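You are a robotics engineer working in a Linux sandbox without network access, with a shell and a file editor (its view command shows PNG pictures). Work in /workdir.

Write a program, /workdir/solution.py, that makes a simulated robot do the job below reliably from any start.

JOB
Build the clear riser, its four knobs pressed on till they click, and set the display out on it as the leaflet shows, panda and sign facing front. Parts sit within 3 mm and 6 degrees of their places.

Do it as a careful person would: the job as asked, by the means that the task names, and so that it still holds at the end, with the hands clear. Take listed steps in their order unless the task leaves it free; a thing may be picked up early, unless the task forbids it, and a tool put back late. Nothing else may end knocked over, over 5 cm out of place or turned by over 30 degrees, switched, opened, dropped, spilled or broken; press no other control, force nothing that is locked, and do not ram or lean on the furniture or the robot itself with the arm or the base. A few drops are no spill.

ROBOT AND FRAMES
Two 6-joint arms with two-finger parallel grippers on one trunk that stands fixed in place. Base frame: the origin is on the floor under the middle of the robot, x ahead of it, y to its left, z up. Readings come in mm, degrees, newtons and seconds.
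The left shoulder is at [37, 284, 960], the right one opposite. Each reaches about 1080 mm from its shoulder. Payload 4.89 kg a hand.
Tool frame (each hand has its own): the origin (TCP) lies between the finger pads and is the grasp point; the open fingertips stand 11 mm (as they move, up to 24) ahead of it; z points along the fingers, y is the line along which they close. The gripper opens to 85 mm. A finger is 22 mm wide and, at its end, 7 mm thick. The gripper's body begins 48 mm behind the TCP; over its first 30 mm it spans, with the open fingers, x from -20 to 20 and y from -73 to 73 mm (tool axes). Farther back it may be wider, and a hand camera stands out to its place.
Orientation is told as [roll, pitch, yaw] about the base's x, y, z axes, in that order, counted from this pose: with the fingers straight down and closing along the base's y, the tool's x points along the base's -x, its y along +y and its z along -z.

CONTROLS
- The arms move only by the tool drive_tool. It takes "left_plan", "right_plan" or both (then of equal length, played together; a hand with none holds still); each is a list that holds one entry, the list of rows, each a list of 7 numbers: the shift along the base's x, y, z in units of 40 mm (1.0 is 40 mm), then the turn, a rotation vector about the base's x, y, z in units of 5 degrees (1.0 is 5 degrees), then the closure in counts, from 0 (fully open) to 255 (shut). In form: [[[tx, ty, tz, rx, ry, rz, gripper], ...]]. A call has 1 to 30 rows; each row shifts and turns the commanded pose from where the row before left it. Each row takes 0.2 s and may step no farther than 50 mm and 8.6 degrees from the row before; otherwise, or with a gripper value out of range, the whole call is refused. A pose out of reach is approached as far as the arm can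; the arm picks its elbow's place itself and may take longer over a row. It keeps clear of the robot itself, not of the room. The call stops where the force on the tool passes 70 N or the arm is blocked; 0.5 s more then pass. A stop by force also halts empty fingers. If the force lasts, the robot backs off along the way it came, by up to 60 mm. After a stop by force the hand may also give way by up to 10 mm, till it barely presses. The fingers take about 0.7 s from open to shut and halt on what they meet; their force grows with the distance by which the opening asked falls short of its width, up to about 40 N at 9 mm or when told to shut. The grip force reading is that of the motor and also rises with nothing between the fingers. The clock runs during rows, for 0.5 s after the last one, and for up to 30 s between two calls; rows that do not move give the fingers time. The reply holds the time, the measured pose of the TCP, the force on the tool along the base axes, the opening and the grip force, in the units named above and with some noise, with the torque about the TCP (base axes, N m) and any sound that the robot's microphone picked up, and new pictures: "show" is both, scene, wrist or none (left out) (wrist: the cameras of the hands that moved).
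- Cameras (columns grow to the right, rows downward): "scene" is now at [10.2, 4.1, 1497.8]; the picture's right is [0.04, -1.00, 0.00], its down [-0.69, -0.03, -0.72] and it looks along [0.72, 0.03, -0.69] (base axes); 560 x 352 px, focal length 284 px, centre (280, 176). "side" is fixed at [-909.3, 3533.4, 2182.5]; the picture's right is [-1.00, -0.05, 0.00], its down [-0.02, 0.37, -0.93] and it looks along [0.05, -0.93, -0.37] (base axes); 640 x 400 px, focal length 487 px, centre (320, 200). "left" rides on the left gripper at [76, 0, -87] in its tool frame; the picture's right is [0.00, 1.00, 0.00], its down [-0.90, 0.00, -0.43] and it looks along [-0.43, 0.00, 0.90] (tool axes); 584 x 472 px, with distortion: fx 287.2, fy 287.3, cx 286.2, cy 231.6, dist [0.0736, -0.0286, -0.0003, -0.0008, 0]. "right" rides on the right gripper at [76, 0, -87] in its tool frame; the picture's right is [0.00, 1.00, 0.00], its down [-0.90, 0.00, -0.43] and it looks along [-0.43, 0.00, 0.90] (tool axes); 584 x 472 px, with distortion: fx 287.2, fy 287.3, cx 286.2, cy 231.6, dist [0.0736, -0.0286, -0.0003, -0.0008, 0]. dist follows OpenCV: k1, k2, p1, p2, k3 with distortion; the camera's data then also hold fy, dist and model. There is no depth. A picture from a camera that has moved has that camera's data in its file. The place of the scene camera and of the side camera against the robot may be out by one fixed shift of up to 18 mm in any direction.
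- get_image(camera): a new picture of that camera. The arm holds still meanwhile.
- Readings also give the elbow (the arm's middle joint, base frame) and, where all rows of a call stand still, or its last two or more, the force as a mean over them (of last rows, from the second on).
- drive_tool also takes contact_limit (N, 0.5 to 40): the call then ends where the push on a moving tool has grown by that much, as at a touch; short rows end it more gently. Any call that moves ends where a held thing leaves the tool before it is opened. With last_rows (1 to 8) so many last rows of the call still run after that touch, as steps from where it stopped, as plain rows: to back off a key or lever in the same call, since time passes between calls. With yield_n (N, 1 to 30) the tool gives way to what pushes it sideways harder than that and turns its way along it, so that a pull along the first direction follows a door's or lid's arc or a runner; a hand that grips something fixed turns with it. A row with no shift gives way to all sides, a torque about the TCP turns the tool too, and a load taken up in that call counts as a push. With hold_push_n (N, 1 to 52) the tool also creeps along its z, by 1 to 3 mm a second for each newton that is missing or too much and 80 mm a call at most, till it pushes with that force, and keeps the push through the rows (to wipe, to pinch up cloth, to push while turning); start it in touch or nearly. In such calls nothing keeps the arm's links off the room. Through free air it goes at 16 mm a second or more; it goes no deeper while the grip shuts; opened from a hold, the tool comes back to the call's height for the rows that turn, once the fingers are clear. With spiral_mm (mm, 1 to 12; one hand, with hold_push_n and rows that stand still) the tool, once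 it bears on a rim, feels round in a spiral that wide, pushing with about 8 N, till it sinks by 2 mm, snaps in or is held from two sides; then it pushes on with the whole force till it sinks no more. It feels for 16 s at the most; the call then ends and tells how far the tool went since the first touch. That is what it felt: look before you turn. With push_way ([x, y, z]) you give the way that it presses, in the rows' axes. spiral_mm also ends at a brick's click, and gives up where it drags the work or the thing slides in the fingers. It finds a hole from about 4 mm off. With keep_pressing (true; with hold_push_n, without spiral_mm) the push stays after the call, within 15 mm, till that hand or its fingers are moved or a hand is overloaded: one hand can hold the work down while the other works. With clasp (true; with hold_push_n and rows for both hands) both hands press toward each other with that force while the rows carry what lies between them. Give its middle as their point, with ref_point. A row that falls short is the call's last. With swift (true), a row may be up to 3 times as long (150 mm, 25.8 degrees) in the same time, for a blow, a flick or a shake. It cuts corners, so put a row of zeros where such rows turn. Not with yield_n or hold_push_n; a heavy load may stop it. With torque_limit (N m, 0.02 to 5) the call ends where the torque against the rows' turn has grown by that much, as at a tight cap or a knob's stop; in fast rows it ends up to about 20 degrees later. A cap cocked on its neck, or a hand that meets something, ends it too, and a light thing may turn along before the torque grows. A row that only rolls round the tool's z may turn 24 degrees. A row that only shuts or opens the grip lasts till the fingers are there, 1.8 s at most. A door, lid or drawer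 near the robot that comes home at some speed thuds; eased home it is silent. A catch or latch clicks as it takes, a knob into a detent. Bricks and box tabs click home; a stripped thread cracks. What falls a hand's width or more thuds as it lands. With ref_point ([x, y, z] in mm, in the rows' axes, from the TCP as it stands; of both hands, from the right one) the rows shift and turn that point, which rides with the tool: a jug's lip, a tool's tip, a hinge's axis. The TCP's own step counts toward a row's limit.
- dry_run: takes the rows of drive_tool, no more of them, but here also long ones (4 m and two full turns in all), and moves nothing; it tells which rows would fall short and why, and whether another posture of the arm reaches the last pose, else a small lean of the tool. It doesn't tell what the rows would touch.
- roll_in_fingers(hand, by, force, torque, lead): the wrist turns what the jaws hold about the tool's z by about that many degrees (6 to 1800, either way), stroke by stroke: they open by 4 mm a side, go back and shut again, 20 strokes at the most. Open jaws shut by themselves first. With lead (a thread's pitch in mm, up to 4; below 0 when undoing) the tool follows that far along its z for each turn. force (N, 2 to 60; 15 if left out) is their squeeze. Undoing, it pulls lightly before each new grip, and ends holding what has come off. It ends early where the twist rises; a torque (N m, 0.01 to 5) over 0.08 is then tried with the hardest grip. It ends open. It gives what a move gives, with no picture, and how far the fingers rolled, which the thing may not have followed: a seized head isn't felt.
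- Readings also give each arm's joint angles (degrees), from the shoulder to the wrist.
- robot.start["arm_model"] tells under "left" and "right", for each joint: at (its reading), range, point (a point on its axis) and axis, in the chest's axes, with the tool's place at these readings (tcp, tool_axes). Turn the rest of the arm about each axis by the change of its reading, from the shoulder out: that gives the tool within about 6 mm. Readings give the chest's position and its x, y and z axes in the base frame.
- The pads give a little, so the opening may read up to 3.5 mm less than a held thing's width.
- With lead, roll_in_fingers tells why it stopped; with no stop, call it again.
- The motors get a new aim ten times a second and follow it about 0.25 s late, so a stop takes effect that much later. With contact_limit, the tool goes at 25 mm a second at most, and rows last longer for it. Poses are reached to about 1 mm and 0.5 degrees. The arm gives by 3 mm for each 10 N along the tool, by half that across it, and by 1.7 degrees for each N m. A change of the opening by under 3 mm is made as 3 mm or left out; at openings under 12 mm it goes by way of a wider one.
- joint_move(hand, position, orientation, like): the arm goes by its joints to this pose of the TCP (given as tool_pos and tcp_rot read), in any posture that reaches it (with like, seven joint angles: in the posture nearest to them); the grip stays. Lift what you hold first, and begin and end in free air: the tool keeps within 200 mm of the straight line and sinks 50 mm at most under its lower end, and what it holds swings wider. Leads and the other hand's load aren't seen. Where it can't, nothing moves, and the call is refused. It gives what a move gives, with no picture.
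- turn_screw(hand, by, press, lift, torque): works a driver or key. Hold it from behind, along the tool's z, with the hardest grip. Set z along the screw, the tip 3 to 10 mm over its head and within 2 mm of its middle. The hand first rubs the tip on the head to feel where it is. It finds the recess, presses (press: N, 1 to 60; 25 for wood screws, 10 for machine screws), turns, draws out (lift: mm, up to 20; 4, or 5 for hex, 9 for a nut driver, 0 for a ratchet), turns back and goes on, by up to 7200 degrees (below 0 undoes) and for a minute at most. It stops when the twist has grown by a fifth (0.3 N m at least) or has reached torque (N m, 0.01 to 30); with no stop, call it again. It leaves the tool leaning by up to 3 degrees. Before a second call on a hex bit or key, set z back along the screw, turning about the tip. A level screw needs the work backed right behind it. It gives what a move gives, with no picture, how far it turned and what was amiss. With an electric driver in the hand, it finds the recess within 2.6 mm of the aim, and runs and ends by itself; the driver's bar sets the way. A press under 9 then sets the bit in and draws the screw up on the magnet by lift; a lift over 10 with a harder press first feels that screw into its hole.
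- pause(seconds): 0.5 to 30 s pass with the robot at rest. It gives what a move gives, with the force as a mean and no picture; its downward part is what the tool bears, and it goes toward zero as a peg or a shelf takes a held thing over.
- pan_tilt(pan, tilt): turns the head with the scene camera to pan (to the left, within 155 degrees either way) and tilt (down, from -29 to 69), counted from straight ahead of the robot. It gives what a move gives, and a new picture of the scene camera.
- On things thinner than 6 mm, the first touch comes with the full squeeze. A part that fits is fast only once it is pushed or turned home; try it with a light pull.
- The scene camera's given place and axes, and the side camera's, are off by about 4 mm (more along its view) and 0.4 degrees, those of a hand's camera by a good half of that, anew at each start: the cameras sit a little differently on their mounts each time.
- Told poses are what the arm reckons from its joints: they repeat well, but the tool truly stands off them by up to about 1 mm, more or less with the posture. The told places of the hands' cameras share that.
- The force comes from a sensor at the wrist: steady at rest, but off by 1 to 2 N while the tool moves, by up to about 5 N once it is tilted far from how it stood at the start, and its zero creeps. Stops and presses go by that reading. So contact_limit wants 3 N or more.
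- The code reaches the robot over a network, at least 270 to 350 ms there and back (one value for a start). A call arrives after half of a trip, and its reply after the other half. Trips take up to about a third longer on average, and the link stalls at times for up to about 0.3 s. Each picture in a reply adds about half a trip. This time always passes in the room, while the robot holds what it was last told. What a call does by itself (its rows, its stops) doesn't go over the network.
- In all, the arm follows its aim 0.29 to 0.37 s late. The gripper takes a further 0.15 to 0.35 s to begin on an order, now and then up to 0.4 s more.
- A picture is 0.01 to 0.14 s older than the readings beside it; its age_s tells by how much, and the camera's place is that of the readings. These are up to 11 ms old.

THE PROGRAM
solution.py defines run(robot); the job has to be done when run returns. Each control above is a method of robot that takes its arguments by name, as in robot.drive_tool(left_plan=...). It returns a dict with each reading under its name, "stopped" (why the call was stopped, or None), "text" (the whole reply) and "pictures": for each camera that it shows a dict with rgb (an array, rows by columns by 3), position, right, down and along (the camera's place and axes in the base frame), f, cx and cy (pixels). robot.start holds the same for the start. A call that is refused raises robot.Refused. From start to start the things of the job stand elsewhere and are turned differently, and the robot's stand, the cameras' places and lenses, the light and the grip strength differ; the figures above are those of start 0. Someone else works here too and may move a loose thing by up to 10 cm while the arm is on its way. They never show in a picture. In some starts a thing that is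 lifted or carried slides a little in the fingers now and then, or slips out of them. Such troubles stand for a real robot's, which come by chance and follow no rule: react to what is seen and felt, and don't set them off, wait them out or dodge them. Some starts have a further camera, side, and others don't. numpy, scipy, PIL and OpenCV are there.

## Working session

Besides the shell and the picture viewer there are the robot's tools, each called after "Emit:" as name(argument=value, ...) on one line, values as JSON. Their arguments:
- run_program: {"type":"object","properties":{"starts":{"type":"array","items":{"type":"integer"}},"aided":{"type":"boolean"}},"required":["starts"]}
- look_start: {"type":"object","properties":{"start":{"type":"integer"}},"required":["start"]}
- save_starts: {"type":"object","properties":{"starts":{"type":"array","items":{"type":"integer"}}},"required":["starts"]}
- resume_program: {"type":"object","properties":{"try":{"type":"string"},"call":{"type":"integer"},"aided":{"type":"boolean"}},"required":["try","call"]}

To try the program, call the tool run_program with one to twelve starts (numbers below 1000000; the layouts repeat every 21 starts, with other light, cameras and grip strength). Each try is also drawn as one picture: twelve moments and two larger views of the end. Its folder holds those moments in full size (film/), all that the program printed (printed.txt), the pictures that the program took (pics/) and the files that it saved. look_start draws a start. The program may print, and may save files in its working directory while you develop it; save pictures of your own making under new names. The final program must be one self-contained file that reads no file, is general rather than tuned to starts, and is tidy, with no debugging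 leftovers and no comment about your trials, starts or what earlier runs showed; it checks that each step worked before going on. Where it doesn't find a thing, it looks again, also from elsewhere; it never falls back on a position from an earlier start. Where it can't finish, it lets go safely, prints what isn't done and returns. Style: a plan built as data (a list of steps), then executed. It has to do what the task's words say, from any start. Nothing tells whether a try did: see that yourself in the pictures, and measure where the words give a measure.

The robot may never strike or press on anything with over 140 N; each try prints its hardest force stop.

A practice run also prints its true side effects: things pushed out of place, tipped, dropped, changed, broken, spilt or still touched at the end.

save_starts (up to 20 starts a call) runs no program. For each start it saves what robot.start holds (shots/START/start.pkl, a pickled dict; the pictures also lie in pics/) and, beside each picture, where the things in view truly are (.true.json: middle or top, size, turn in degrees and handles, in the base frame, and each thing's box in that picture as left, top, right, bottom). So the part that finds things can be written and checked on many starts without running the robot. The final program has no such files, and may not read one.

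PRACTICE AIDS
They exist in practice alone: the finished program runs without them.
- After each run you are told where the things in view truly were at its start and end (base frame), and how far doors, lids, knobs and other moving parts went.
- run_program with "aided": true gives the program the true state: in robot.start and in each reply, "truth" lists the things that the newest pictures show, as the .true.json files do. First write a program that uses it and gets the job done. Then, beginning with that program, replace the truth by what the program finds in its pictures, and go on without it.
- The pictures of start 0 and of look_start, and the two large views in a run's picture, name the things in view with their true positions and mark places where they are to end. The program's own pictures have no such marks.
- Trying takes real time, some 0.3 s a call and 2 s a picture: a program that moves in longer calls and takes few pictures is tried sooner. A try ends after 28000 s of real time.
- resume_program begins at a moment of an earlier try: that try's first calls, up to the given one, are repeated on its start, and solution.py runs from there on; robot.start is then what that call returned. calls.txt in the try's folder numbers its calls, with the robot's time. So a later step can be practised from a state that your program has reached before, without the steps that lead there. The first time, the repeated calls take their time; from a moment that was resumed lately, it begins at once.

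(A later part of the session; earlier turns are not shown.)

```bash
cd /workdir && ls && wc -l src/*.py && cat src/a_geometry.py src/b_shapes.py
```

```text
ba.py
ba2.py
base.py
build.sh
cal0.pkl
cal0b.pkl
dev.py
drop.py
dump.py
e1.py
e2.py
ed.py
ex.py
f2.py
f3.py
f4.py
fit.py
fr.py
id014.pkl
kin.py
lens010.pkl
lg.py
lg.sh
m1.py
m2.py
m3.py
meas.py
mock.py
mont.py
ortho.py
pics
pr.sh
r1.py
r2.py
r3.py
r4.py
rs.py
runs
sh.py
shots
shp.py
solution.py
src
src_010
src_013
src_015
src_017
src_023
start0
t1.py
t10.py
t11.py
t12.py
t13.py
t14.py
t15.py
t16.py
t17.py
t18.py
t19.py
t2.py
t20.py
t21.py
t22.py
t23.py
t24.py
t25.py
t26.py
t27.py
t28.py
t29.py
t3.py
t30.py
t4.py
t5.py
t6.py
t7.py
t8.py
t9.py
tumb.py
tv.py
v
worlds.pkl
x1.py
x2.py
x3.py
x4.py
x5.py
x6.py
x7.py
  116 src/a_geometry.py
  350 src/b_shapes.py
  444 src/c_vision.py
  249 src/d_space.py
   93 src/e_hands.py
  174 src/f_scene.py
  567 src/g_job.py
 1993 total
"""Build the clear riser and set the cocoa display out on it as the leaflet shows.

The hand cameras find every part and are calibrated on the deck's printed outlines. The plinth
is drawn to where both arms reach it. Each step of PLAN then looks at its part, chooses a grasp
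that is free at both ends, carries the part low, seats it by touch and looks at the result.
Lengths are in mm, angles in degrees, forces in newtons; poses are 4x4 matrices in the base frame.
"""
from contextlib import suppress
from dataclasses import dataclass, field
from functools import cache, cached_property
from itertools import compress, islice, product

import cv2
import numpy as np
from scipy.ndimage import map_coordinates
from scipy.optimize import least_squares
from scipy.spatial import ConvexHull
from scipy.spatial.transform import Rotation

TABLE = 740.0
X, Y, Z = np.eye(3)
inverse = np.linalg.inv


class Setback(Exception):
    """An attempt went wrong in a way that another look and another try may mend."""


# ------------------------------------------------------------------------------------ geometry

def length(vectors):
    return np.linalg.norm(vectors, axis=-1)


def frame(position=(0, 0, 0), rotation=np.eye(3)):
    """Poses from positions and rotation matrices; leading axes broadcast."""
    position, rotation = np.asarray(position, float), np.asarray(rotation, float)
    poses = np.zeros(np.broadcast_shapes(position.shape[:-1], rotation.shape[:-2]) + (4, 4))
    poses[..., :3, :3], poses[..., :3, 3], poses[..., 3, 3] = rotation, position, 1
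    return poses


def turned(vectors):
    """Poses that only turn, by these rotation vectors."""
    vectors = np.asarray(vectors, float)
    matrices = Rotation.from_rotvec(vectors.reshape(-1, 3), degrees=True).as_matrix()
    return frame(rotation=matrices.reshape(vectors.shape[:-1] + (3, 3)))


def about(axis, angles):
    return turned(np.multiply.outer(angles, axis))


def level(x, y, z, yaw=0):
    return frame(np.stack(np.broadcast_arrays(x, y, z), -1)) @ about(Z, yaw)


def raised(poses, height):
    return frame(np.multiply.outer(height, Z)) @ poses


def nudged(pose, change, pivot=(0, 0, 0)):
    """The pose shifted by change[:3] and turned by change[3:] about a pivot, in its own axes."""
    return pose @ frame(np.add(pivot, change[:3])) @ turned(change[3:]) @ frame(np.negative(pivot))


def apply(poses, points):
    return np.asarray(points) @ poses[..., :3, :3].swapaxes(-1, -2) + poses[..., None, :3, 3]


def place_of(poses):
    return poses[..., :3, 3]


def yaw_of(poses):
    return np.degrees(np.arctan2(poses[..., 1, 0], poses[..., 0, 0]))


def tilt_of(poses):
    return np.degrees(np.arccos(np.clip(poses[..., 2, 2], -1, 1)))


def angle_between(first, second):
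    trace = (first[..., :3, :3] * second[..., :3, :3]).sum((-1, -2))
    return np.degrees(np.arccos(np.clip((trace - 1) / 2, -1, 1)))


def wrap(angles):
    return (angles + 180) % 360 - 180


def grid(*axes):
    """All combinations of the values, one array for each axis."""
    return [a.ravel() for a in np.meshgrid(*axes, indexing="ij")]


def outline(half_x, half_y, corner):
    """The corners of a rounded rectangle."""
    arc = np.radians(np.linspace(0, 90, 7 if corner > 6 else 3))
    quarter = np.c_[half_x - corner * (1 - np.cos(arc)), half_y - corner * (1 - np.sin(arc))]
    return np.vstack([quarter, quarter[::-1] * (-1, 1), -quarter, quarter[::-1] * (1, -1)])


def spread_over(spans, spacing):
    """Where evenly spaced points fall on a chain of spans: on which span, and at what share."""
    walked = np.r_[0, np.cumsum(spans)]
    stops = np.arange(0, walked[-1], spacing)
    span = np.searchsorted(walked, stops, "right") - 1
    return span, ((stops - walked[span]) / spans[span])[:, None]


def trace(corners, spacing):
    """Evenly spaced points around a polygon."""
    sides = np.roll(corners, -1, 0) - corners
    side, share = spread_over(length(sides), spacing)
    return corners[side] + share * sides[side]

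# -------------------------------------------------------------------------------------- shapes
# A thing's origin is the middle of its underside and its front is its own -y side.

@dataclass(eq=False)
class Part:
    """A convex piece of a thing. Its role is "solid", "support" (things may stand on it),
    "print" (a flat patch), "line" (a printed outline) or "clear" (solid, but not to be seen)."""
    colour: str
    points: np.ndarray
    role: str = "solid"

    @cached_property
    def hull(self):
        return ConvexHull(self.points)

    @cached_property
    def planes(self):
        return np.unique(self.hull.equations.round(4), axis=0)

    def silhouette(self, eye):
        """The two ends of each edge that parts the facets facing the eye from the others."""
        hull = self.hull
        facing = hull.equations[:, :3] @ eye + hull.equations[:, 3] > 0
        facet, corner = np.nonzero(facing[:, None] & ~facing[hull.neighbors])
        return [self.points[hull.simplices[facet, (corner + i) % 3]] for i in (1, 2)]

    def moved(self, pose):
        return Part(self.colour, apply(pose, self.points), self.role)

    def contains(self, points):
        return (points @ self.planes[:, :3].T + self.planes[:, 3]).max(-1) < -0.05

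    def crossed(self, starts, ways, first, last):
        """Whether the lines start + t * way pass through the part, for t from first to last."""
        outside = starts @ self.planes[:, :3].T + self.planes[:, 3] + 0.6
        rate = ways @ self.planes[:, :3].T + 1e-9
        crossing = -outside / rate
        enters = np.where(rate < 0, crossing, first).max(-1).clip(min=first)
        return enters < np.where(rate > 0, crossing, last).min(-1).clip(max=last)

    def surface(self, count):
        """Points spread over the surface, and their normals."""
        if self.role == "line":
            ring = self.points[:len(self.points) // 2]
            points = trace(ring, length(ring - np.roll(ring, 1, 0)).sum() / count)
            return points, np.tile(Z, (len(points), 1))
        corners = self.points[self.hull.simplices]
        area = np.cumsum(length(np.cross(*(corners[:, 1:] - corners[:, :1]).swapaxes(0, 1))))
        facet = np.searchsorted(area, (np.arange(count) + 0.5) / count * area[-1])
        weights = np.random.default_rng(0).dirichlet((1, 1, 1), count)
        return np.einsum("nk,nkd->nd", weights, corners[facet]), self.hull.equations[facet, :3]


def slab(colour, half_x, half_y, bottom, top, at=(0, 0), corner=0.2, role="solid"):
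    ring = outline(half_x, half_y, corner) + at
    return Part(colour, np.vstack([np.c_[ring, np.full(len(ring), z)] for z in (top, bottom)]), role)


def soft_box(colour, half_x, half_y, bottom, top, radius):
    """A box with all of its edges rounded."""
    insets = [(radius * (1 - np.cos(a)), radius * (1 - np.sin(a))) for a in np.radians([0, 45, 80])]
    return Part(colour, np.vstack([
        slab(colour, half_x - side, half_y - side, bottom + end, top - end, corner=radius - side).points
        for side, end in insets]))


def lathe(colour, profile, at=(0, 0), role="solid"):
    angles = np.radians(np.arange(0, 360, 15))
    rings = [np.c_[r * np.cos(angles), r * np.sin(angles), np.full(24, z)] for r, z in profile]
    return Part(colour, np.vstack(rings) + (*at, 0), role)


def drum(colour, radius, bottom, top, at=(0, 0), role="solid"):
    return lathe(colour, [(radius, top), (radius, bottom)], at, role)


def egg(colour, centre, radii, turn=(0, 0, 0)):
    ball = lathe(colour, [(np.cos(a), np.sin(a)) for a in np.radians(np.arange(-80, 90, 20))])
    rotation = Rotation.from_euler("xyz", turn, degrees=True).as_matrix()
    return Part(colour, ball.points * radii).moved(frame(centre, rotation))


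# The ways of resting, by how far the thing has tipped over and has rolled about its own axis.
RESTS = {"upright": (0, 0), "on its head": (150, 0), "upside down": (180, 0),
         **{f"lying {roll}": (90, roll) for roll in range(0, 360, 45)}}
LYING = list(RESTS)[3:]
PROPPED = 73                # the tilt of a post that lies with one end on the plinth or the rack


@cache
def tipped(rest):
    return about(Y, RESTS[rest][0]) @ about(Z, RESTS[rest][1])


@dataclass(eq=False)
class Shape:
    """What a kind of thing looks like, and the ways in which it comes to rest on level ground,
    the one in which it is set down first. It looks the same again after a turn by `repeat`."""
    parts: list
    repeat: int = 360
    rests: tuple = ("upright",)

    @cached_property
    def points(self):
        return np.vstack([part.points for part in self.parts])

    @cached_property
    def middle(self):
        return (self.points.min(0) + self.points.max(0)) / 2

    @cached_property
    def radius(self):
        return length(self.points - self.middle).max()

    @cache
    def resting(self, rest):
        """Its pose over the origin when it rests this way: rocked till its weight lies lowest."""
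        if rest == "upright":
            return frame()
        pose = about(Y, PROPPED)
        if rest != "propped":
            poses = turned(np.transpose(grid(*[np.arange(-12, 13)] * 2, 0))) @ tipped(rest)
            below = poses[:, 2, :3] @ (self.samples[0].mean(0) - self.points).T
            pose = poses[(below.max(1) + 0.03 * angle_between(poses, tipped(rest))).argmin()]
        pose = pose @ frame(-self.middle)
        return raised(pose, -apply(pose, self.points)[:, 2].min())

    @cached_property
    def solids(self):
        return [part for part in self.parts if part.role in ("solid", "support")]

    @cached_property
    def samples(self):
        """Points on the visible surface, with their normals and the bits of their colours."""
        coloured = [part for part in self.parts if part.colour]
        total = sum(part.hull.area ** 0.5 for part in coloured)
        found = []
        for part in coloured:
            points, normals = part.surface(int(260 * part.hull.area ** 0.5 / total))
            bare = np.ones(len(points), bool)
            for other in self.parts:
                if other.role not in ("clear", "line"):
                    bare &= ~other.contains(points)
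            found.append((points[bare], normals[bare], np.full(bare.sum(), bits_of(part))))
        return [np.concatenate(column) for column in zip(*found)]


POST_HOLES = [(-163, 73.5), (163, 73.5), (-163, -2.5), (163, -2.5)]
SOCKETS = {"yellow": (-125, -60), "orange": (-55, -60), "blue": (15, -60)}
SLOT = (110, -60)
MARKS = {"green tub": (-112, -3.1), "red tub": (-43, -3.1), "panda": (28.1, -3.1),
         "dish": (103.2, -3.1)}
RACK_HOLES = [(x, 0) for x in (-72, -24, 24, 72)]
PLINTH_TOP, RACK_TOP, DECK_TOP, DISH_FLOOR, SHOULDER = 20, 18, 5, 4, 98


def plinth_shape():
    flat = dict(bottom=PLINTH_TOP - 0.1, top=PLINTH_TOP + 0.1, role="print")
    parts = [slab("wood", 189.8, 94.7, 0, PLINTH_TOP, role="support"),
             slab("brass", 44.8, 8, PLINTH_TOP, PLINTH_TOP + 12, SLOT)]
    parts += [drum("", 3.9, at=at, **flat) for at in POST_HOLES]
    for colour, (x, y) in SOCKETS.items():
        parts += [drum(colour, 19.6, at=(x, y), **flat),
                  slab(colour, 22, 6.8, at=(x, y - 28.1), **flat)]
    return Shape(parts)


def deck_shape():
    line = dict(bottom=DECK_TOP - 0.5, top=DECK_TOP - 0.4, role="line")
    return Shape([slab("line", 30.3, 24.3, at=MARKS["green tub"], corner=4, **line),
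                  slab("line", 30.3, 24.3, at=MARKS["red tub"], corner=4, **line),
                  drum("line", 27.4, at=MARKS["panda"], **line),
                  slab("line", 29.3, 51.3, at=MARKS["dish"], corner=4, **line),
                  slab("", 180, 57.5, 0, DECK_TOP, role="clear"),
                  slab("", 148, 2, DECK_TOP, 30, (0, 55.5), role="clear")])


def tin_shape(colour):
    return Shape([drum(colour, 17.6, 0, 49.5), drum(colour, 18.3, 49.5, 61.5),
                  drum("label", 17.8, 19, 40, role="print")], 15, ("upright", "lying 0"))


def tub_shape(colour):
    return Shape([soft_box(colour, 27.4, 21.3, 0, 84, 3.4), soft_box(colour, 29, 23, 76.6, 88, 3.9),
                  slab("label", 20.1, 21.5, 15.6, 60.8, role="print")],
                 180, ("upright", "lying 0", "lying 90"))


def dish_shape():
    walls = [slab("", 1.5, 48, 0, 20, (x, 0), role="clear") for x in (-26.3, 26.3)]
    walls += [slab("", 25, 1.5, 0, 20, (0, y), role="clear") for y in (-49.3, 49.3)]
    return Shape([slab("rim", 26.5, 49.4, 19.7, 19.8, corner=11, role="line"), *walls,
                  slab("paper glare", 20, 43, 0, DISH_FLOOR - 1, corner=8, role="floor")],
                 180, ("upright", "upside down", "lying 0"))


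def panda_shape():
    parts = [drum("lawn", 26.3, 0, 5.5), egg("paper glare", (0, 2.9, 26.4), (20.3, 18, 21.7)),
             egg("paper glare", (0, -0.2, 58.9), (18.7, 16.4, 16.4))]
    for side in (-1, 1):
        parts += [egg("black", (side * 13.1, 0.6, 73.2), (5.6, 2.7, 5.8)),
                  egg("black", (side * 6.3, -13, 59.5), (4.5, 3, 5)),
                  egg("black", (side * 15.1, -6.2, 36.8), (5.8, 12.6, 6), (21.5, 0, -19.5 * side)),
                  egg("black", (side * 12.4, -14.7, 15.5), (8.2, 10.6, 6.9))]
    return Shape(parts, rests=("upright", *LYING))


def leaflet_shape():
    parts = [slab("paper label", 211, 1.5, 1, 70, role="print"), slab("", 212, 1, 0, 304)]
    return Shape([part.moved(about(X, -29.5)) for part in parts])


SHAPES = {
    "plinth": plinth_shape(),
    "deck": deck_shape(),
    "leaflet": leaflet_shape(),
    "rack": Shape([slab("wood", 95, 25, 0, RACK_TOP, role="support")], repeat=180),
    "holder": Shape([slab("wood", 45, 22, 0, 6), slab("wood", 45, 8, 6, 18)], repeat=180),
    "post": Shape([drum("gleam", 3.6, 0, 13), drum("gleam", 7.5, 13, SHOULDER),
                   drum("gleam", 7.5, SHOULDER - 0.1, SHOULDER + 0.1, role="print"),
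                   lathe("gleam", [(3.8, SHOULDER), (3.8, 112), (2.6, 113.3)])], 15,
                  ("lying 0", "propped")),
    "sign": Shape([slab("purple", 40, 2, 0, 60)], rests=("lying 270", "lying 90", "upright", "lying 0")),
    "knob": Shape([lathe("brass", [(10, 0), (9.9, 13.5), (9, 16.3), (5.5, 18)]),
                   drum("black", 4, -0.1, 0.1, role="print")],
                  15, ("upright", "lying 0", "upside down")),
    "dish": dish_shape(),
    "panda": panda_shape(),
    "truffle": Shape([lathe("foil", [(10.6, 0), (10.8, 7), (10.6, 11), (9.3, 14.5), (6.3, 17.3),
                                     (2.5, 19.5)]), drum("foil", 10.6, -0.1, 0.1, role="print")],
                     15, ("upright", "lying 0", "on its head")),
    **{f"{colour} tin": tin_shape(colour) for colour in SOCKETS},
    **{f"{colour} tub": tub_shape(colour) for colour in ("green", "red")},
}
PORTABLE = set(SHAPES) - {"plinth", "deck", "leaflet", "rack", "holder"}
SIGN_IN_HOLDER = frame((0, 0, 6))
SHAPES["sign in holder"] = Shape(
    [SHAPES["sign"].parts[0].moved(SIGN_IN_HOLDER), *SHAPES["holder"].parts], repeat=180)


class Thing:
    """Something on the table. It moves along with the thing that it is `on`, and its `rim` tells
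    how deep it sits in a hole of that thing, or over a peg."""

    def __init__(self, kind, pose, on=None, rim=0, lost=False):
        self.kind, self.on, self.rim, self.lost = kind, on, rim, lost
        self.pose, self.misses = pose, 0
        self.measured = False       # whether its yaw is known better than one picture tells it
        self.seats = []             # where it was last bound for, and where it was taken from

    @property
    def pose(self):
        return self.on.pose @ self.local if self.on else self.local

    @pose.setter
    def pose(self, pose):
        self.local = inverse(self.on.pose) @ pose if self.on else pose

    @property
    def seat(self):
        return Seat(self.on, self.local, self.rim)

    def lose(self):
        self.lost, self.seats = True, [self.seat]

    def attach(self, base):
        pose, self.on = self.pose, base
        self.pose = pose

    @property
    def shape(self):
        return SHAPES[self.kind]

    @property
    def centre(self):
        return apply(self.pose, [self.shape.middle])[0]

    @property
    def rest(self):
        up = self.pose[2]
        return max(RESTS, key=lambda rest: tipped(rest)[2] @ up)

    @property
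    def lies(self):
        return 0 < RESTS[self.rest][0] < 180

    @property
    def shows_yaw(self):
        return self.shape.repeat > 15 or self.lies

    @property
    def loose(self):
        return self.kind in PORTABLE and self.on is None

    def rides_on(self, other):
        return self is other or (self.on is not None and self.on.rides_on(other))


@dataclass
class Seat:
    """A place for a thing, in the frame of the thing under it or, without one, on the table."""
    base: Thing
    place: np.ndarray
    rim: float = 0

    @property
    def pose(self):
        return self.base.pose @ self.place if self.base else self.place

    def holds(self, thing):
        """Whether the thing sits here, well within what the job allows."""
        miss, repeat = inverse(self.pose) @ thing.pose, thing.shape.repeat
        turn = abs((yaw_of(miss) + repeat / 2) % repeat - repeat / 2) * thing.shows_yaw
        near = length(place_of(miss)) < (3 if thing.kind == "deck" else 2)
        return thing.on is self.base and near and max(turn, tilt_of(miss)) < 4

    def receive(self, thing):
        thing.on, thing.local, thing.rim, thing.measured = self.base, self.place, self.rim, False


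# --------------------------------------------------------------------------------- the gripper

OPEN = 85.3


def fingertip(opening):
    """How far the fingertips stand ahead of the TCP; they swing forward as they close."""
    return np.sqrt(57.5 ** 2 - (opening / 2 - 5.5) ** 2) - 33


def finger_parts(opening):
    """Pad, back and knuckle of both fingers in the tool frame, from rows of
    (half width, inner y, outer y, z)."""
    y, tip = opening / 2, fingertip(opening)
    pad = [(11, y, y + 7.3, tip), (11, y, y + 7.3, tip - 37.5)]
    back = [(8, y + 7, y + 10.5, tip - 8.5), (8, y + 7, y + 12.5, tip - 11.5),
            (11, y + 7, y + 14, tip - 37.5)]
    knuckle = [(13.5, y + 3, y + 14, tip - 37.5), (19.5, y + 2, y + 31, tip - 49),
               (19.5, 8, 62 + y / 4, -75)]
    return [Part("", np.array([(sx * half, sy * edge, z) for half, *edges, z in rows
                               for edge in edges for sx in (-1, 1)]))
            for rows in (pad, back, knuckle) for sy in (-1, 1)]


PALM = slab("", 22, 30, -80, -54)
WRIST = [drum("", 42, -150, -80), slab("", 30, 26, -125, -72, (72, 0)),
         slab("", 12, 26, -120, -68, (-48, 0))]
FOREARM = drum("", 62, -300, -150)
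```

```bash
cd /workdir && cat src/c_vision.py
```

```text
# -------------------------------------------------------------------------------------- vision

# Ranges of hue, saturation and value, in a picture balanced so that the table is (1, 1, 1).
COLOURS = {
    "table": ((-60, 300), (0, 0.14), (0.4, 1.7)),
    "wood": ((22, 37), (0.33, 0.8), (0.25, 1.9)),
    "yellow": ((38, 58), (0.4, 1), (0.5, 9)),
    "orange": ((9, 27), (0.55, 1), (0.5, 9)),
    "blue": ((205, 238), (0.28, 1), (0.25, 9)),
    "green": ((140, 200), (0.14, 1), (0.08, 0.9)),
    "red": ((-14, 12), (0.4, 1), (0.15, 1.4)),
    "foil": ((105, 153), (0.55, 1), (0.1, 9)),
    "lawn": ((58, 110), (0.3, 1), (0.12, 1.3)),
    "purple": ((-75, 20), (0.13, 0.6), (0.15, 1.1)),
    "brass": ((34, 60), (0.45, 1), (0.15, 9)),
    "rim": ((18, 42), (0.25, 1), (0.5, 9)),
    "paper": ((25, 70), (0.055, 0.32), (0.5, 9)),
    "label": ((25, 60), (0.15, 0.62), (0.4, 9)),
    "glare": ((-60, 300), (0, 0.2), (1.5, 9)),
    "black": ((-60, 300), (0, 1), (0, 0.4)),
    "gleam": ((-60, 300), (0, 0.4), (0.8, 9)),
    "line": ((-60, 300), (0, 0.5), (0.5, 9)),
}
BITS = {name: 1 << i for i, name in enumerate(COLOURS)}
HIDDEN = 1 << len(COLOURS)


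def bits_of(part):
    return sum(BITS[name] for name in part.colour.split())


def square(size):
    return np.ones((size, size), np.uint8)


def backdrop(image, size):
    """The image without its bright streaks and specks that are narrower than so many pixels."""
    return cv2.morphologyEx(image, cv2.MORPH_OPEN, square(size))


@dataclass
class Lens:
    """Corrections to a hand camera: shift (3), turn (3), focal length in percent; table colour."""
    error: np.ndarray = field(default_factory=lambda: np.zeros(7))
    grey: np.ndarray = None


class View:
    """One picture of a hand camera, with the pose of the tool that took it."""

    def __init__(self, picture, lens, tool, opening):
        self.picture, self.lens, self.tool, self.opening = picture, lens, tool, opening
        self.rgb = cv2.GaussianBlur(picture["rgb"].astype(np.float32), (0, 0), 0.7)
        self.size = np.array(self.rgb.shape[1::-1])
        left, _, right = np.linalg.svd([picture[axis] for axis in ("right", "down", "along")])
        self.told = frame(picture["position"], (left @ right).T)
        self.correct()

    def correct(self):
        self.camera = nudged(self.told, self.lens.error[:6])
        self.eye = place_of(self.camera)

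    def project(self, points):
        """Pixel positions of points; those behind the camera land far outside the picture."""
        picture, local = self.picture, (points - self.eye) @ self.camera[:3, :3]
        x, y = (local[..., i] / np.maximum(local[..., 2], 1) for i in (0, 1))
        k1, k2, p1, p2, k3 = picture["dist"]
        r = np.minimum(x * x + y * y, 2)
        gain, zoom = 1 + r * (k1 + r * (k2 + r * k3)), 1 + self.lens.error[6] / 100
        u = (x * gain + 2 * p1 * x * y + p2 * (r + 2 * x * x)) * picture["f"] * zoom
        v = (y * gain + 2 * p2 * x * y + p1 * (r + 2 * y * y)) * picture["fy"] * zoom
        return np.stack([u + picture["cx"] - 0.5, v + picture["cy"] - 0.5], -1)

    def lookup(self, image, pixels):
        """The nearest pixels' values; what lies outside gets the value of the border."""
        index = np.clip(pixels + 0.5, 0, self.size - 1).astype(np.int32)
        return image[index[..., 1], index[..., 0]]

    def cover(self, mask, pose, part):
        points = apply(pose, part.points)
        points = points[(points - self.eye) @ self.camera[:3, 2] > 10]
        if len(points):
            corners = self.project(points).round().astype(np.int32)
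            cv2.fillConvexPoly(mask, cv2.convexHull(corners), 1)

    @cached_property
    def own_hand(self):
        mask = np.zeros(self.rgb.shape[:2], np.uint8)
        mask[[0, -1]] = mask[:, [0, -1]] = 1
        for part in finger_parts(self.opening) + [PALM]:
            self.cover(mask, self.tool, part)
        return mask

    def hidden(self, others=(), thing=None):
        """The pixels that show the hand, or other things that may hide the thing or pass for it."""
        mask = self.own_hand.copy()
        for other in others:
            hides = {"solid": True, "print": True, "line": other.rides_on(thing),
                     "support": thing and thing.shape.radius > 90 and not thing.rides_on(other)}
            for part in other.shape.parts:
                if hides.get(part.role):
                    self.cover(mask, other.pose, part)
        return cv2.dilate(mask, square(5)) > 0

    @cached_property
    def colours(self):
        """For each pixel, the bits of all the colours that it might be."""
        balanced = (self.rgb / self.lens.grey).astype(np.float32)
        hue, saturation, value = cv2.split(cv2.cvtColor(balanced, cv2.COLOR_RGB2HSV))
        grey = balanced.mean(-1)
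        also = {"line": grey > 1.1 * backdrop(grey, 7) + 0.02,
                "gleam": grey > 1.3 * backdrop(grey, 13),
                "rim": saturation > backdrop(saturation, 13) + 0.17}
        bits = np.zeros(hue.shape, np.int32)
        for name, (hues, saturations, values) in COLOURS.items():
            match = ((hue - hues[0]) % 360 <= hues[1] - hues[0]) & also.get(name, True)
            match &= (saturation >= saturations[0]) & (saturation <= saturations[1])
            match &= (value >= values[0]) & (value <= values[1])
            if name in also:
                match = cv2.dilate(match.astype(np.uint8), square(9 if name == "gleam" else 3)) > 0
            bits[match] |= BITS[name]
        return bits


def table_grid(spacing):
    """Points on the part of the table plane that the arms reach."""
    x, y = np.meshgrid(np.arange(520, 1160, spacing), np.arange(-700, 780, spacing), indexing="ij")
    return np.stack([x, y, np.full(x.shape, TABLE)], -1)


def balance(views):
    """The colour of the table, which fills most of these views of one camera."""
    points = table_grid(10)[10:-12, 30:-30].reshape(-1, 3)
    seen = np.vstack([view.lookup(view.rgb, pixels)[~view.lookup(view.hidden(), pixels)]
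                      for view in views for pixels in [view.project(points)]])
    grey = np.median(seen[seen.min(1) > 0.7 * seen.max(1)], axis=0)
    for _ in range(3):
        grey = np.median(seen[(seen / grey).min(1) > 0.88 * (seen / grey).max(1)], axis=0)
    return grey


def table_outline(views):
    """The four corners of the stretch of table top that the views show."""
    points = table_grid(3)
    votes = sum(np.where(view.lookup(view.colours, pixels) & BITS["table"], 1, -1)
                * ~view.lookup(view.hidden(), pixels)
                for view in views for pixels in [view.project(points)])
    bare = backdrop((votes > 0).astype(np.uint8), 7)
    _, labels, stats, _ = cv2.connectedComponentsWithStats(bare)
    top = points[labels == 1 + stats[1:, cv2.CC_STAT_AREA].argmax()]
    return cv2.boxPoints(cv2.minAreaRect(top[:, :2].astype(np.float32)))


def sky():
    """Directions spread evenly over the upper half of a sphere."""
    height, angle = (np.arange(130) + 0.5) / 130, np.arange(130) * np.pi * (3 - 5 ** 0.5)
    return np.c_[np.c_[np.cos(angle), np.sin(angle)] * np.sqrt(1 - height ** 2)[:, None], height]


SKY = sky()


@cache
def template(shape, rest):
    """The shape resting on level ground: its pose, sample points on its surface and on rings
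    around it, their colours, which are on the surface, and their weights from each direction."""
    pose = shape.resting(rest)
    points, normals, bits = shape.samples
    body = apply(pose, shape.points)
    corners = body[ConvexHull(body[:, :2]).vertices] * (1, 1, 0)
    ring = trace(corners, length(corners - np.roll(corners, 1, 0)).sum() / 40)
    outward = np.cross(np.roll(ring, -1, 0) - np.roll(ring, 1, 0), Z)
    ring += outward / length(outward)[:, None] * (5 + shape.radius / 25)
    ring = np.vstack([ring, ring + min(body[:, 2].max(), 90) * Z]) if shape.solids else ring[:0]
    ways = SKY @ pose[:3, :3]
    weights, ring_weights = (ways @ normals.T).clip(min=0), np.ones((len(ways), len(ring)))
    for part in shape.solids:
        weights *= ~part.crossed(points, ways[:, None], 0, 1e3)
        ring_weights *= ~part.crossed(apply(inverse(pose), ring), ways[:, None], -1e3, 1e3)
    return (pose, np.vstack([apply(pose, points), ring]),
            np.r_[bits, np.full(len(ring), bits_of(shape.parts[0]))],
            np.arange(len(points) + len(ring)) < len(points), np.c_[weights, ring_weights])


class Matcher:
    """Tells how well the colours in some views agree with a shape at rest on given spots.

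    The surface has to show its colours, and the rings around it other ones."""

    def __init__(self, thing, views, others, rest):
        self.shape, self.views = thing.shape, views
        self.rest, *self.samples, self.weights = template(thing.shape, rest)
        self.images = [np.where(view.hidden(others, thing), HIDDEN, view.colours) for view in views]

    def tally(self, poses, stride=1):
        """Summed over the views: how much is in sight and how much of that disagrees,
        each for the surface and for the rings."""
        points, bits, surface = (column[::stride] for column in self.samples)
        world = apply(poses, points).astype(np.float32)
        middle = apply(poses, [points.mean(0)])[..., 0, :]
        groups = np.c_[surface, ~surface] / len(points)
        sight, wrong = np.zeros((2,) + poses.shape[:-2] + (2,))
        for view, image in zip(self.views, self.images):
            way = np.einsum("...i,...ij->...j", view.eye - middle, poses[..., :3, :3])
            found = view.lookup(image, view.project(world))
            weight = self.weights[:, ::stride][(way @ SKY.T).argmax(-1)] * (found != HIDDEN)
            sight += weight @ groups
            wrong += (weight * ((found & bits > 0) != surface)) @ groups
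        return sight, wrong

    def score(self, poses, stride=1):
        sight, wrong = self.tally(poses, stride)
        return 0.6 * sight[..., 0] - wrong[..., 0] - wrong[..., 1]

    def likeness(self, pose, least=0.01):
        """The share of the surface that agrees, less what the rings speak against it;
        0 if too little is in sight."""
        sight, wrong = self.tally(pose)
        return 1 - (wrong[0] + wrong[1]) / sight[0] if sight[0] > least else 0

    def climb(self, pose, step, turn):
        """The best pose nearby on the same level."""
        while step > 0.4:
            dx, dy, yaw = grid([0, -step, step], [0, -step, step], np.unique([0, -turn, turn]))
            poses = np.vstack([pose[None], pose @ level(dx, dy, 0, yaw)])
            best = self.score(poses).round(9).argmax()
            pose = poses[best]
            if best == 0:
                step, turn = step / 2, turn / 2
        return pose

    def search(self, spots, allowed, step):
        """The best pose, at any yaw, on a grid of spots; None if the colour is nowhere."""
        main = self.shape.parts[0]
        height = apply(self.rest, main.points)[:, 2].mean()
        hits = sum(view.lookup(image, view.project(spots + height * Z)) & bits_of(main) > 0
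                   for view, image in zip(self.views, self.images))
        hits = cv2.GaussianBlur(hits * allowed * 1.0, (0, 0), self.shape.radius / step / 2.5)
        spots = spots[allowed & (hits > 0.15 * hits.max())]
        spots = spots[np.argsort(-hits[allowed & (hits > 0.15 * hits.max())])[:1200]]
        if len(spots) == 0:
            return None
        repeat = self.shape.repeat if abs(self.rest[2, 2]) > 0.99 else 360
        turn = min(np.degrees(step / self.shape.radius) * 1.5, 20) if repeat > 15 else 0
        poses = frame(spots)[:, None] @ about(Z, np.arange(0, repeat, turn or repeat))
        poses = poses.reshape(-1, 4, 4)
        for stride, keep in ((13, 4000), (3, 300), (1, 4)):
            scores = np.concatenate([self.score(poses[i:i + 5000], stride)
                                     for i in range(0, len(poses), 5000)])
            poses = poses[np.argsort(-scores)[:keep]]
        return max((self.climb(pose, step / 2, turn / 2) for pose in poses), key=self.score)


def contour(view, things):
    """Points on the outlines of the things as the view sees them, the outlines' normals in the
    picture, and which of the points are on printed lines."""
    found = []
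    for thing in things:
        eye = apply(inverse(thing.pose), [view.eye])[0]
        for part in thing.shape.parts:
            if part.role in ("clear", "floor"):
                continue
            first, second = part.silhouette(eye)
            ray = (first + second) / 2 - eye
            spans = view.picture["f"] * length(np.cross(second - first, ray)) / length(ray) ** 2
            edge, share = spread_over(spans, np.clip(spans.sum() / 150, 2.5, 8))
            way = (second - first)[edge]
            points = first[edge] + share * way
            found.append((apply(thing.pose, points),
                          apply(thing.pose, points + way / length(way)[:, None]),
                          np.full(len(points), part.role == "line")))
    points, onward, is_line = (np.concatenate(column) for column in zip(*found))
    seen = np.ones(len(points), bool)
    for thing in things:
        local = apply(inverse(thing.pose), np.vstack([view.eye, points]))
        for solid in thing.shape.solids:
            seen &= ~solid.crossed(local[0], local[1:] - local[0], 0, 1)
    way = view.project(onward[seen]) - view.project(points[seen])
    return points[seen], way[:, ::-1] * (1, -1) / (length(way)[:, None] + 1e-9), is_line[seen]


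def edges(view, things, hidden, reach):
    """Outline points of the things, the pixels of the edges found near them, and their normals."""
    points, across, is_line = contour(view, things)
    pixels = view.project(points)
    offsets = np.arange(-reach - 4, reach + 4.01, 0.25)
    probes = (pixels[:, None] + offsets[:, None] * across[:, None]).astype(np.float32)
    profile = cv2.remap(view.rgb, probes[..., 0], probes[..., 1], cv2.INTER_CUBIC)

    def at(shift):
        return profile[:, 16 + shift:len(offsets) - 16 + shift]

    ridge = np.minimum(length(at(0) - at(-14)), length(at(0) - at(14)))
    ridge *= at(0)[..., 0] > at(-14)[..., 0] / 2 + at(14)[..., 0] / 2
    strength = np.where(is_line[:, None], ridge, length(at(3) - at(-3)))
    sharp = np.where(is_line[:, None], length(2 * at(0) - at(-9) - at(9)), strength)
    rows, last = np.arange(len(points)), strength.shape[1] - 3
    peak = (strength * (1 - 0.3 * (offsets[16:-16] / reach) ** 2)).argmax(1).clip(2, last)
    for _ in range(4):
        peak = (peak + np.argmax([sharp[rows, peak + i] for i in (-1, 0, 1)], 0) - 1).clip(2, last)
    low, middle, high = (sharp[rows, peak + i] for i in (-2, 0, 2))
    bend = np.minimum(low - 2 * middle + high, -1e-6)
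    shift = offsets[16:-16][peak] + np.clip(0.25 * (low - high) / bend, -0.3, 0.3)
    found = pixels + shift[:, None] * across
    good = (strength[rows, peak] > 6) & (abs(shift) < reach - 0.6)
    good &= ~view.lookup(hidden, pixels) & ~view.lookup(hidden, found)
    return points[good], found[good], across[good]


def misfit(view, points, found, across):
    return ((view.project(points) - found) * across).sum(-1)


def refine(things, views, others, spread, reaches=(5, 3, 2, 2)):
    """Move the first thing, which bears the rest, so that all outlines meet the edges in the views.

    `spread` tells how far it may be off along and about the base's axes; 0 holds that motion
    fixed. Returns how many outline points then lie on an edge, and what share that is of those
    in sight."""
    spread = np.array(spread, float)
    free = spread > 0
    masks = [view.hidden(others, things[0]) for view in views]
    start, middle = things[0].pose, things[0].centre

    def motion(values):
        change = np.zeros(6)
        change[free] = values * spread[free]
        return nudged(frame(), change, middle)

    values = np.zeros(free.sum())
    for reach in reaches:
        sightings = [edges(view, things, mask, reach) for view, mask in zip(views, masks)]
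        undo = inverse(motion(values))

        def residuals(trial):
            moved = motion(trial) @ undo
            return np.concatenate([misfit(view, apply(moved, points), *rest)
                                   for view, (points, *rest) in zip(views, sightings)])

        values = least_squares(lambda trial: np.r_[residuals(trial), trial * reach / 4], values,
                               loss="cauchy", f_scale=reach / 4, max_nfev=12).x
        things[0].pose = motion(values) @ start
    agreeing = (abs(residuals(values)) < 0.8).sum()
    in_sight = sum((~view.lookup(mask, view.project(contour(view, things)[0]))).sum()
                   for view, mask in zip(views, masks))
    return agreeing, agreeing / max(in_sight, 1)


def refine_freely(thing, starts, views, others, least=0.5):
    """Refine a thing in all six ways from several starts; it takes the best pose if that fits."""
    expected, fits = thing.pose, []
    for thing.pose in starts:
        fits.append((*refine([thing], views, others, [3, 3, 4, 3, 3, 3], (8, 5, 3, 2)), thing.pose))
    _, share, pose = max(fits, key=lambda fit: fit[0])
    thing.pose = pose if share > least else expected
    return share > least


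def read_sign(sign, view):
    """Of the four poses in which the sign has the same outline, take the one that its lettering
    tells: the headline is at the top of its front, and its foot and its back are plain."""
    def lettered(low, high):
        x, z = grid(np.arange(-25, 25), np.arange(low, high))
        pixels = view.project(apply(sign.pose, np.c_[x, np.full(len(x), -2), z]))
        dark, light = np.percentile(view.lookup(view.rgb, pixels)[:, 1], (25, 92))
        return light > 1.5 * dark

    if apply(inverse(sign.pose), [view.eye])[0, 1] > 0:
        sign.pose = sign.pose @ about(Z, 180)
    if not lettered(44, 53):
        turn = (0, 180, 0) if lettered(30, 40) else (0, 0, 180)
        sign.pose = nudged(sign.pose, [0, 0, 0, *turn], sign.shape.middle)


def read_post(post, views, others):
    """Fit a lying post by its gleam, for it mirrors the table and its outline hardly shows. Its
    peg is the end that gleams farther beyond the shoulder. Tells whether it is a post at all."""
    sights = [np.float32(~view.hidden(others, post)) for view in views]
    shades = [np.log(view.rgb.mean(-1) + 8) for view in views]
    gleams = [cv2.GaussianBlur((shade - backdrop(shade, 25) - 0.3) * sight, (0, 0), 2)
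              for shade, sight in zip(shades, sights)]

    def seen(images, poses, points):
        pixels = [view.project(apply(poses, points)).T[::-1] for view in views]
        return np.array([map_coordinates(*pair, order=1).T for pair in zip(images, pixels)])

    def shine(poses, along=np.linspace(-53, 53, 23), most=np.inf):
        line = np.c_[np.where(abs(along) < 42, -3.7, -1.8), 0 * along, along]
        return seen(gleams, poses, line).clip(max=most).mean((0, 2))

    def steps(poses, radius, along):
        angles, out = np.radians(np.arange(-45, 46, 10)), 0.8 * np.sign(along) * Z
        arc = np.c_[-radius * np.cos(angles), radius * np.sin(angles), 0 * angles + along]
        fall = seen(shades, poses, arc - out) - seen(shades, poses, arc + out)
        return fall * seen(sights, poses, arc)

    # These poses lie in the middle of its barrel, with z along it and -x upward.
    middle = frame(55.5 * Z)
    pose, propped = post.pose @ middle, True
    for count, step in ((7, 2), (2, 0.7)):
        span = np.arange(-count, count + 1) * step
        side, turn, up, tilt = grid(span, span, *[1.5 * span if propped else 0] * 2)
        poses = pose @ level(-up, side, 0) @ turned(np.c_[turn, tilt, 0 * up])
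        best = (shine(poses) - 0.003 * (abs(up) + abs(tilt))).argmax()
        pose, propped = poses[best], up[best] or tilt[best]
    poses = pose @ level(0, 0, np.arange(-30, 30, 0.1))
    inside, beyond = np.r_[-54:-44, 45:55], np.r_[-63:-57, 58:64]
    best = (shine(poses, inside, 0.1) - shine(poses, beyond, 0.1)).argmax()
    poses = poses[max(best - 50, 0):best + 50]
    tips = sum(steps(poses, 3.6, end).clip(min=0).mean((0, 2)) for end in (-55.5, 55.5))
    shoulders = sum(abs(steps(poses, 7.5, end)).mean((0, 2)) for end in (-42.5, 42.5))
    shoulders *= abs(np.arange(len(poses)) - tips.argmax()) < 18
    pose = poses[shoulders.argmax()] @ about(X, 180 * (tips.argmax() < shoulders.argmax()))
    post.pose = pose @ inverse(middle)
    return min(tips.max(), shoulders.max()) > 0.12 and shine(pose[None])[0] > 0.1


def calibrate(deck, views, others):
    """Fit the errors of one camera, and the deck's pose, to the deck's outlines in its views.
    Returns by how many pixels the outlines typically still miss."""
    start, lens = deck.pose, views[0].lens
    spread = np.array([30, 30, 10, 2, 2, 2, 0.3, 0.3, 0.3, 0.7])
    values = np.r_[0, 0, 0, lens.error] / spread

    def adopt(trial):
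        (x, y, yaw), lens.error = np.split(trial * spread, [3])
        deck.pose = start @ level(x, y, 0, yaw)
        for view in views:
            view.correct()

    for reach in (9, 6, 4, 2.5, 2):
        sightings = [edges(view, [deck], view.hidden(others), reach) for view in views]
        undo = inverse(deck.pose)

        def residuals(trial):
            adopt(trial)
            return np.concatenate([misfit(view, apply(deck.pose @ undo, points), *rest)
                                   for view, (points, *rest) in zip(views, sightings)]
                                  + [trial * reach / 8] * 8)

        values = least_squares(residuals, values, loss="cauchy", f_scale=reach / 5, max_nfev=25).x
        adopt(values)
    return np.median(abs(residuals(values)))
```

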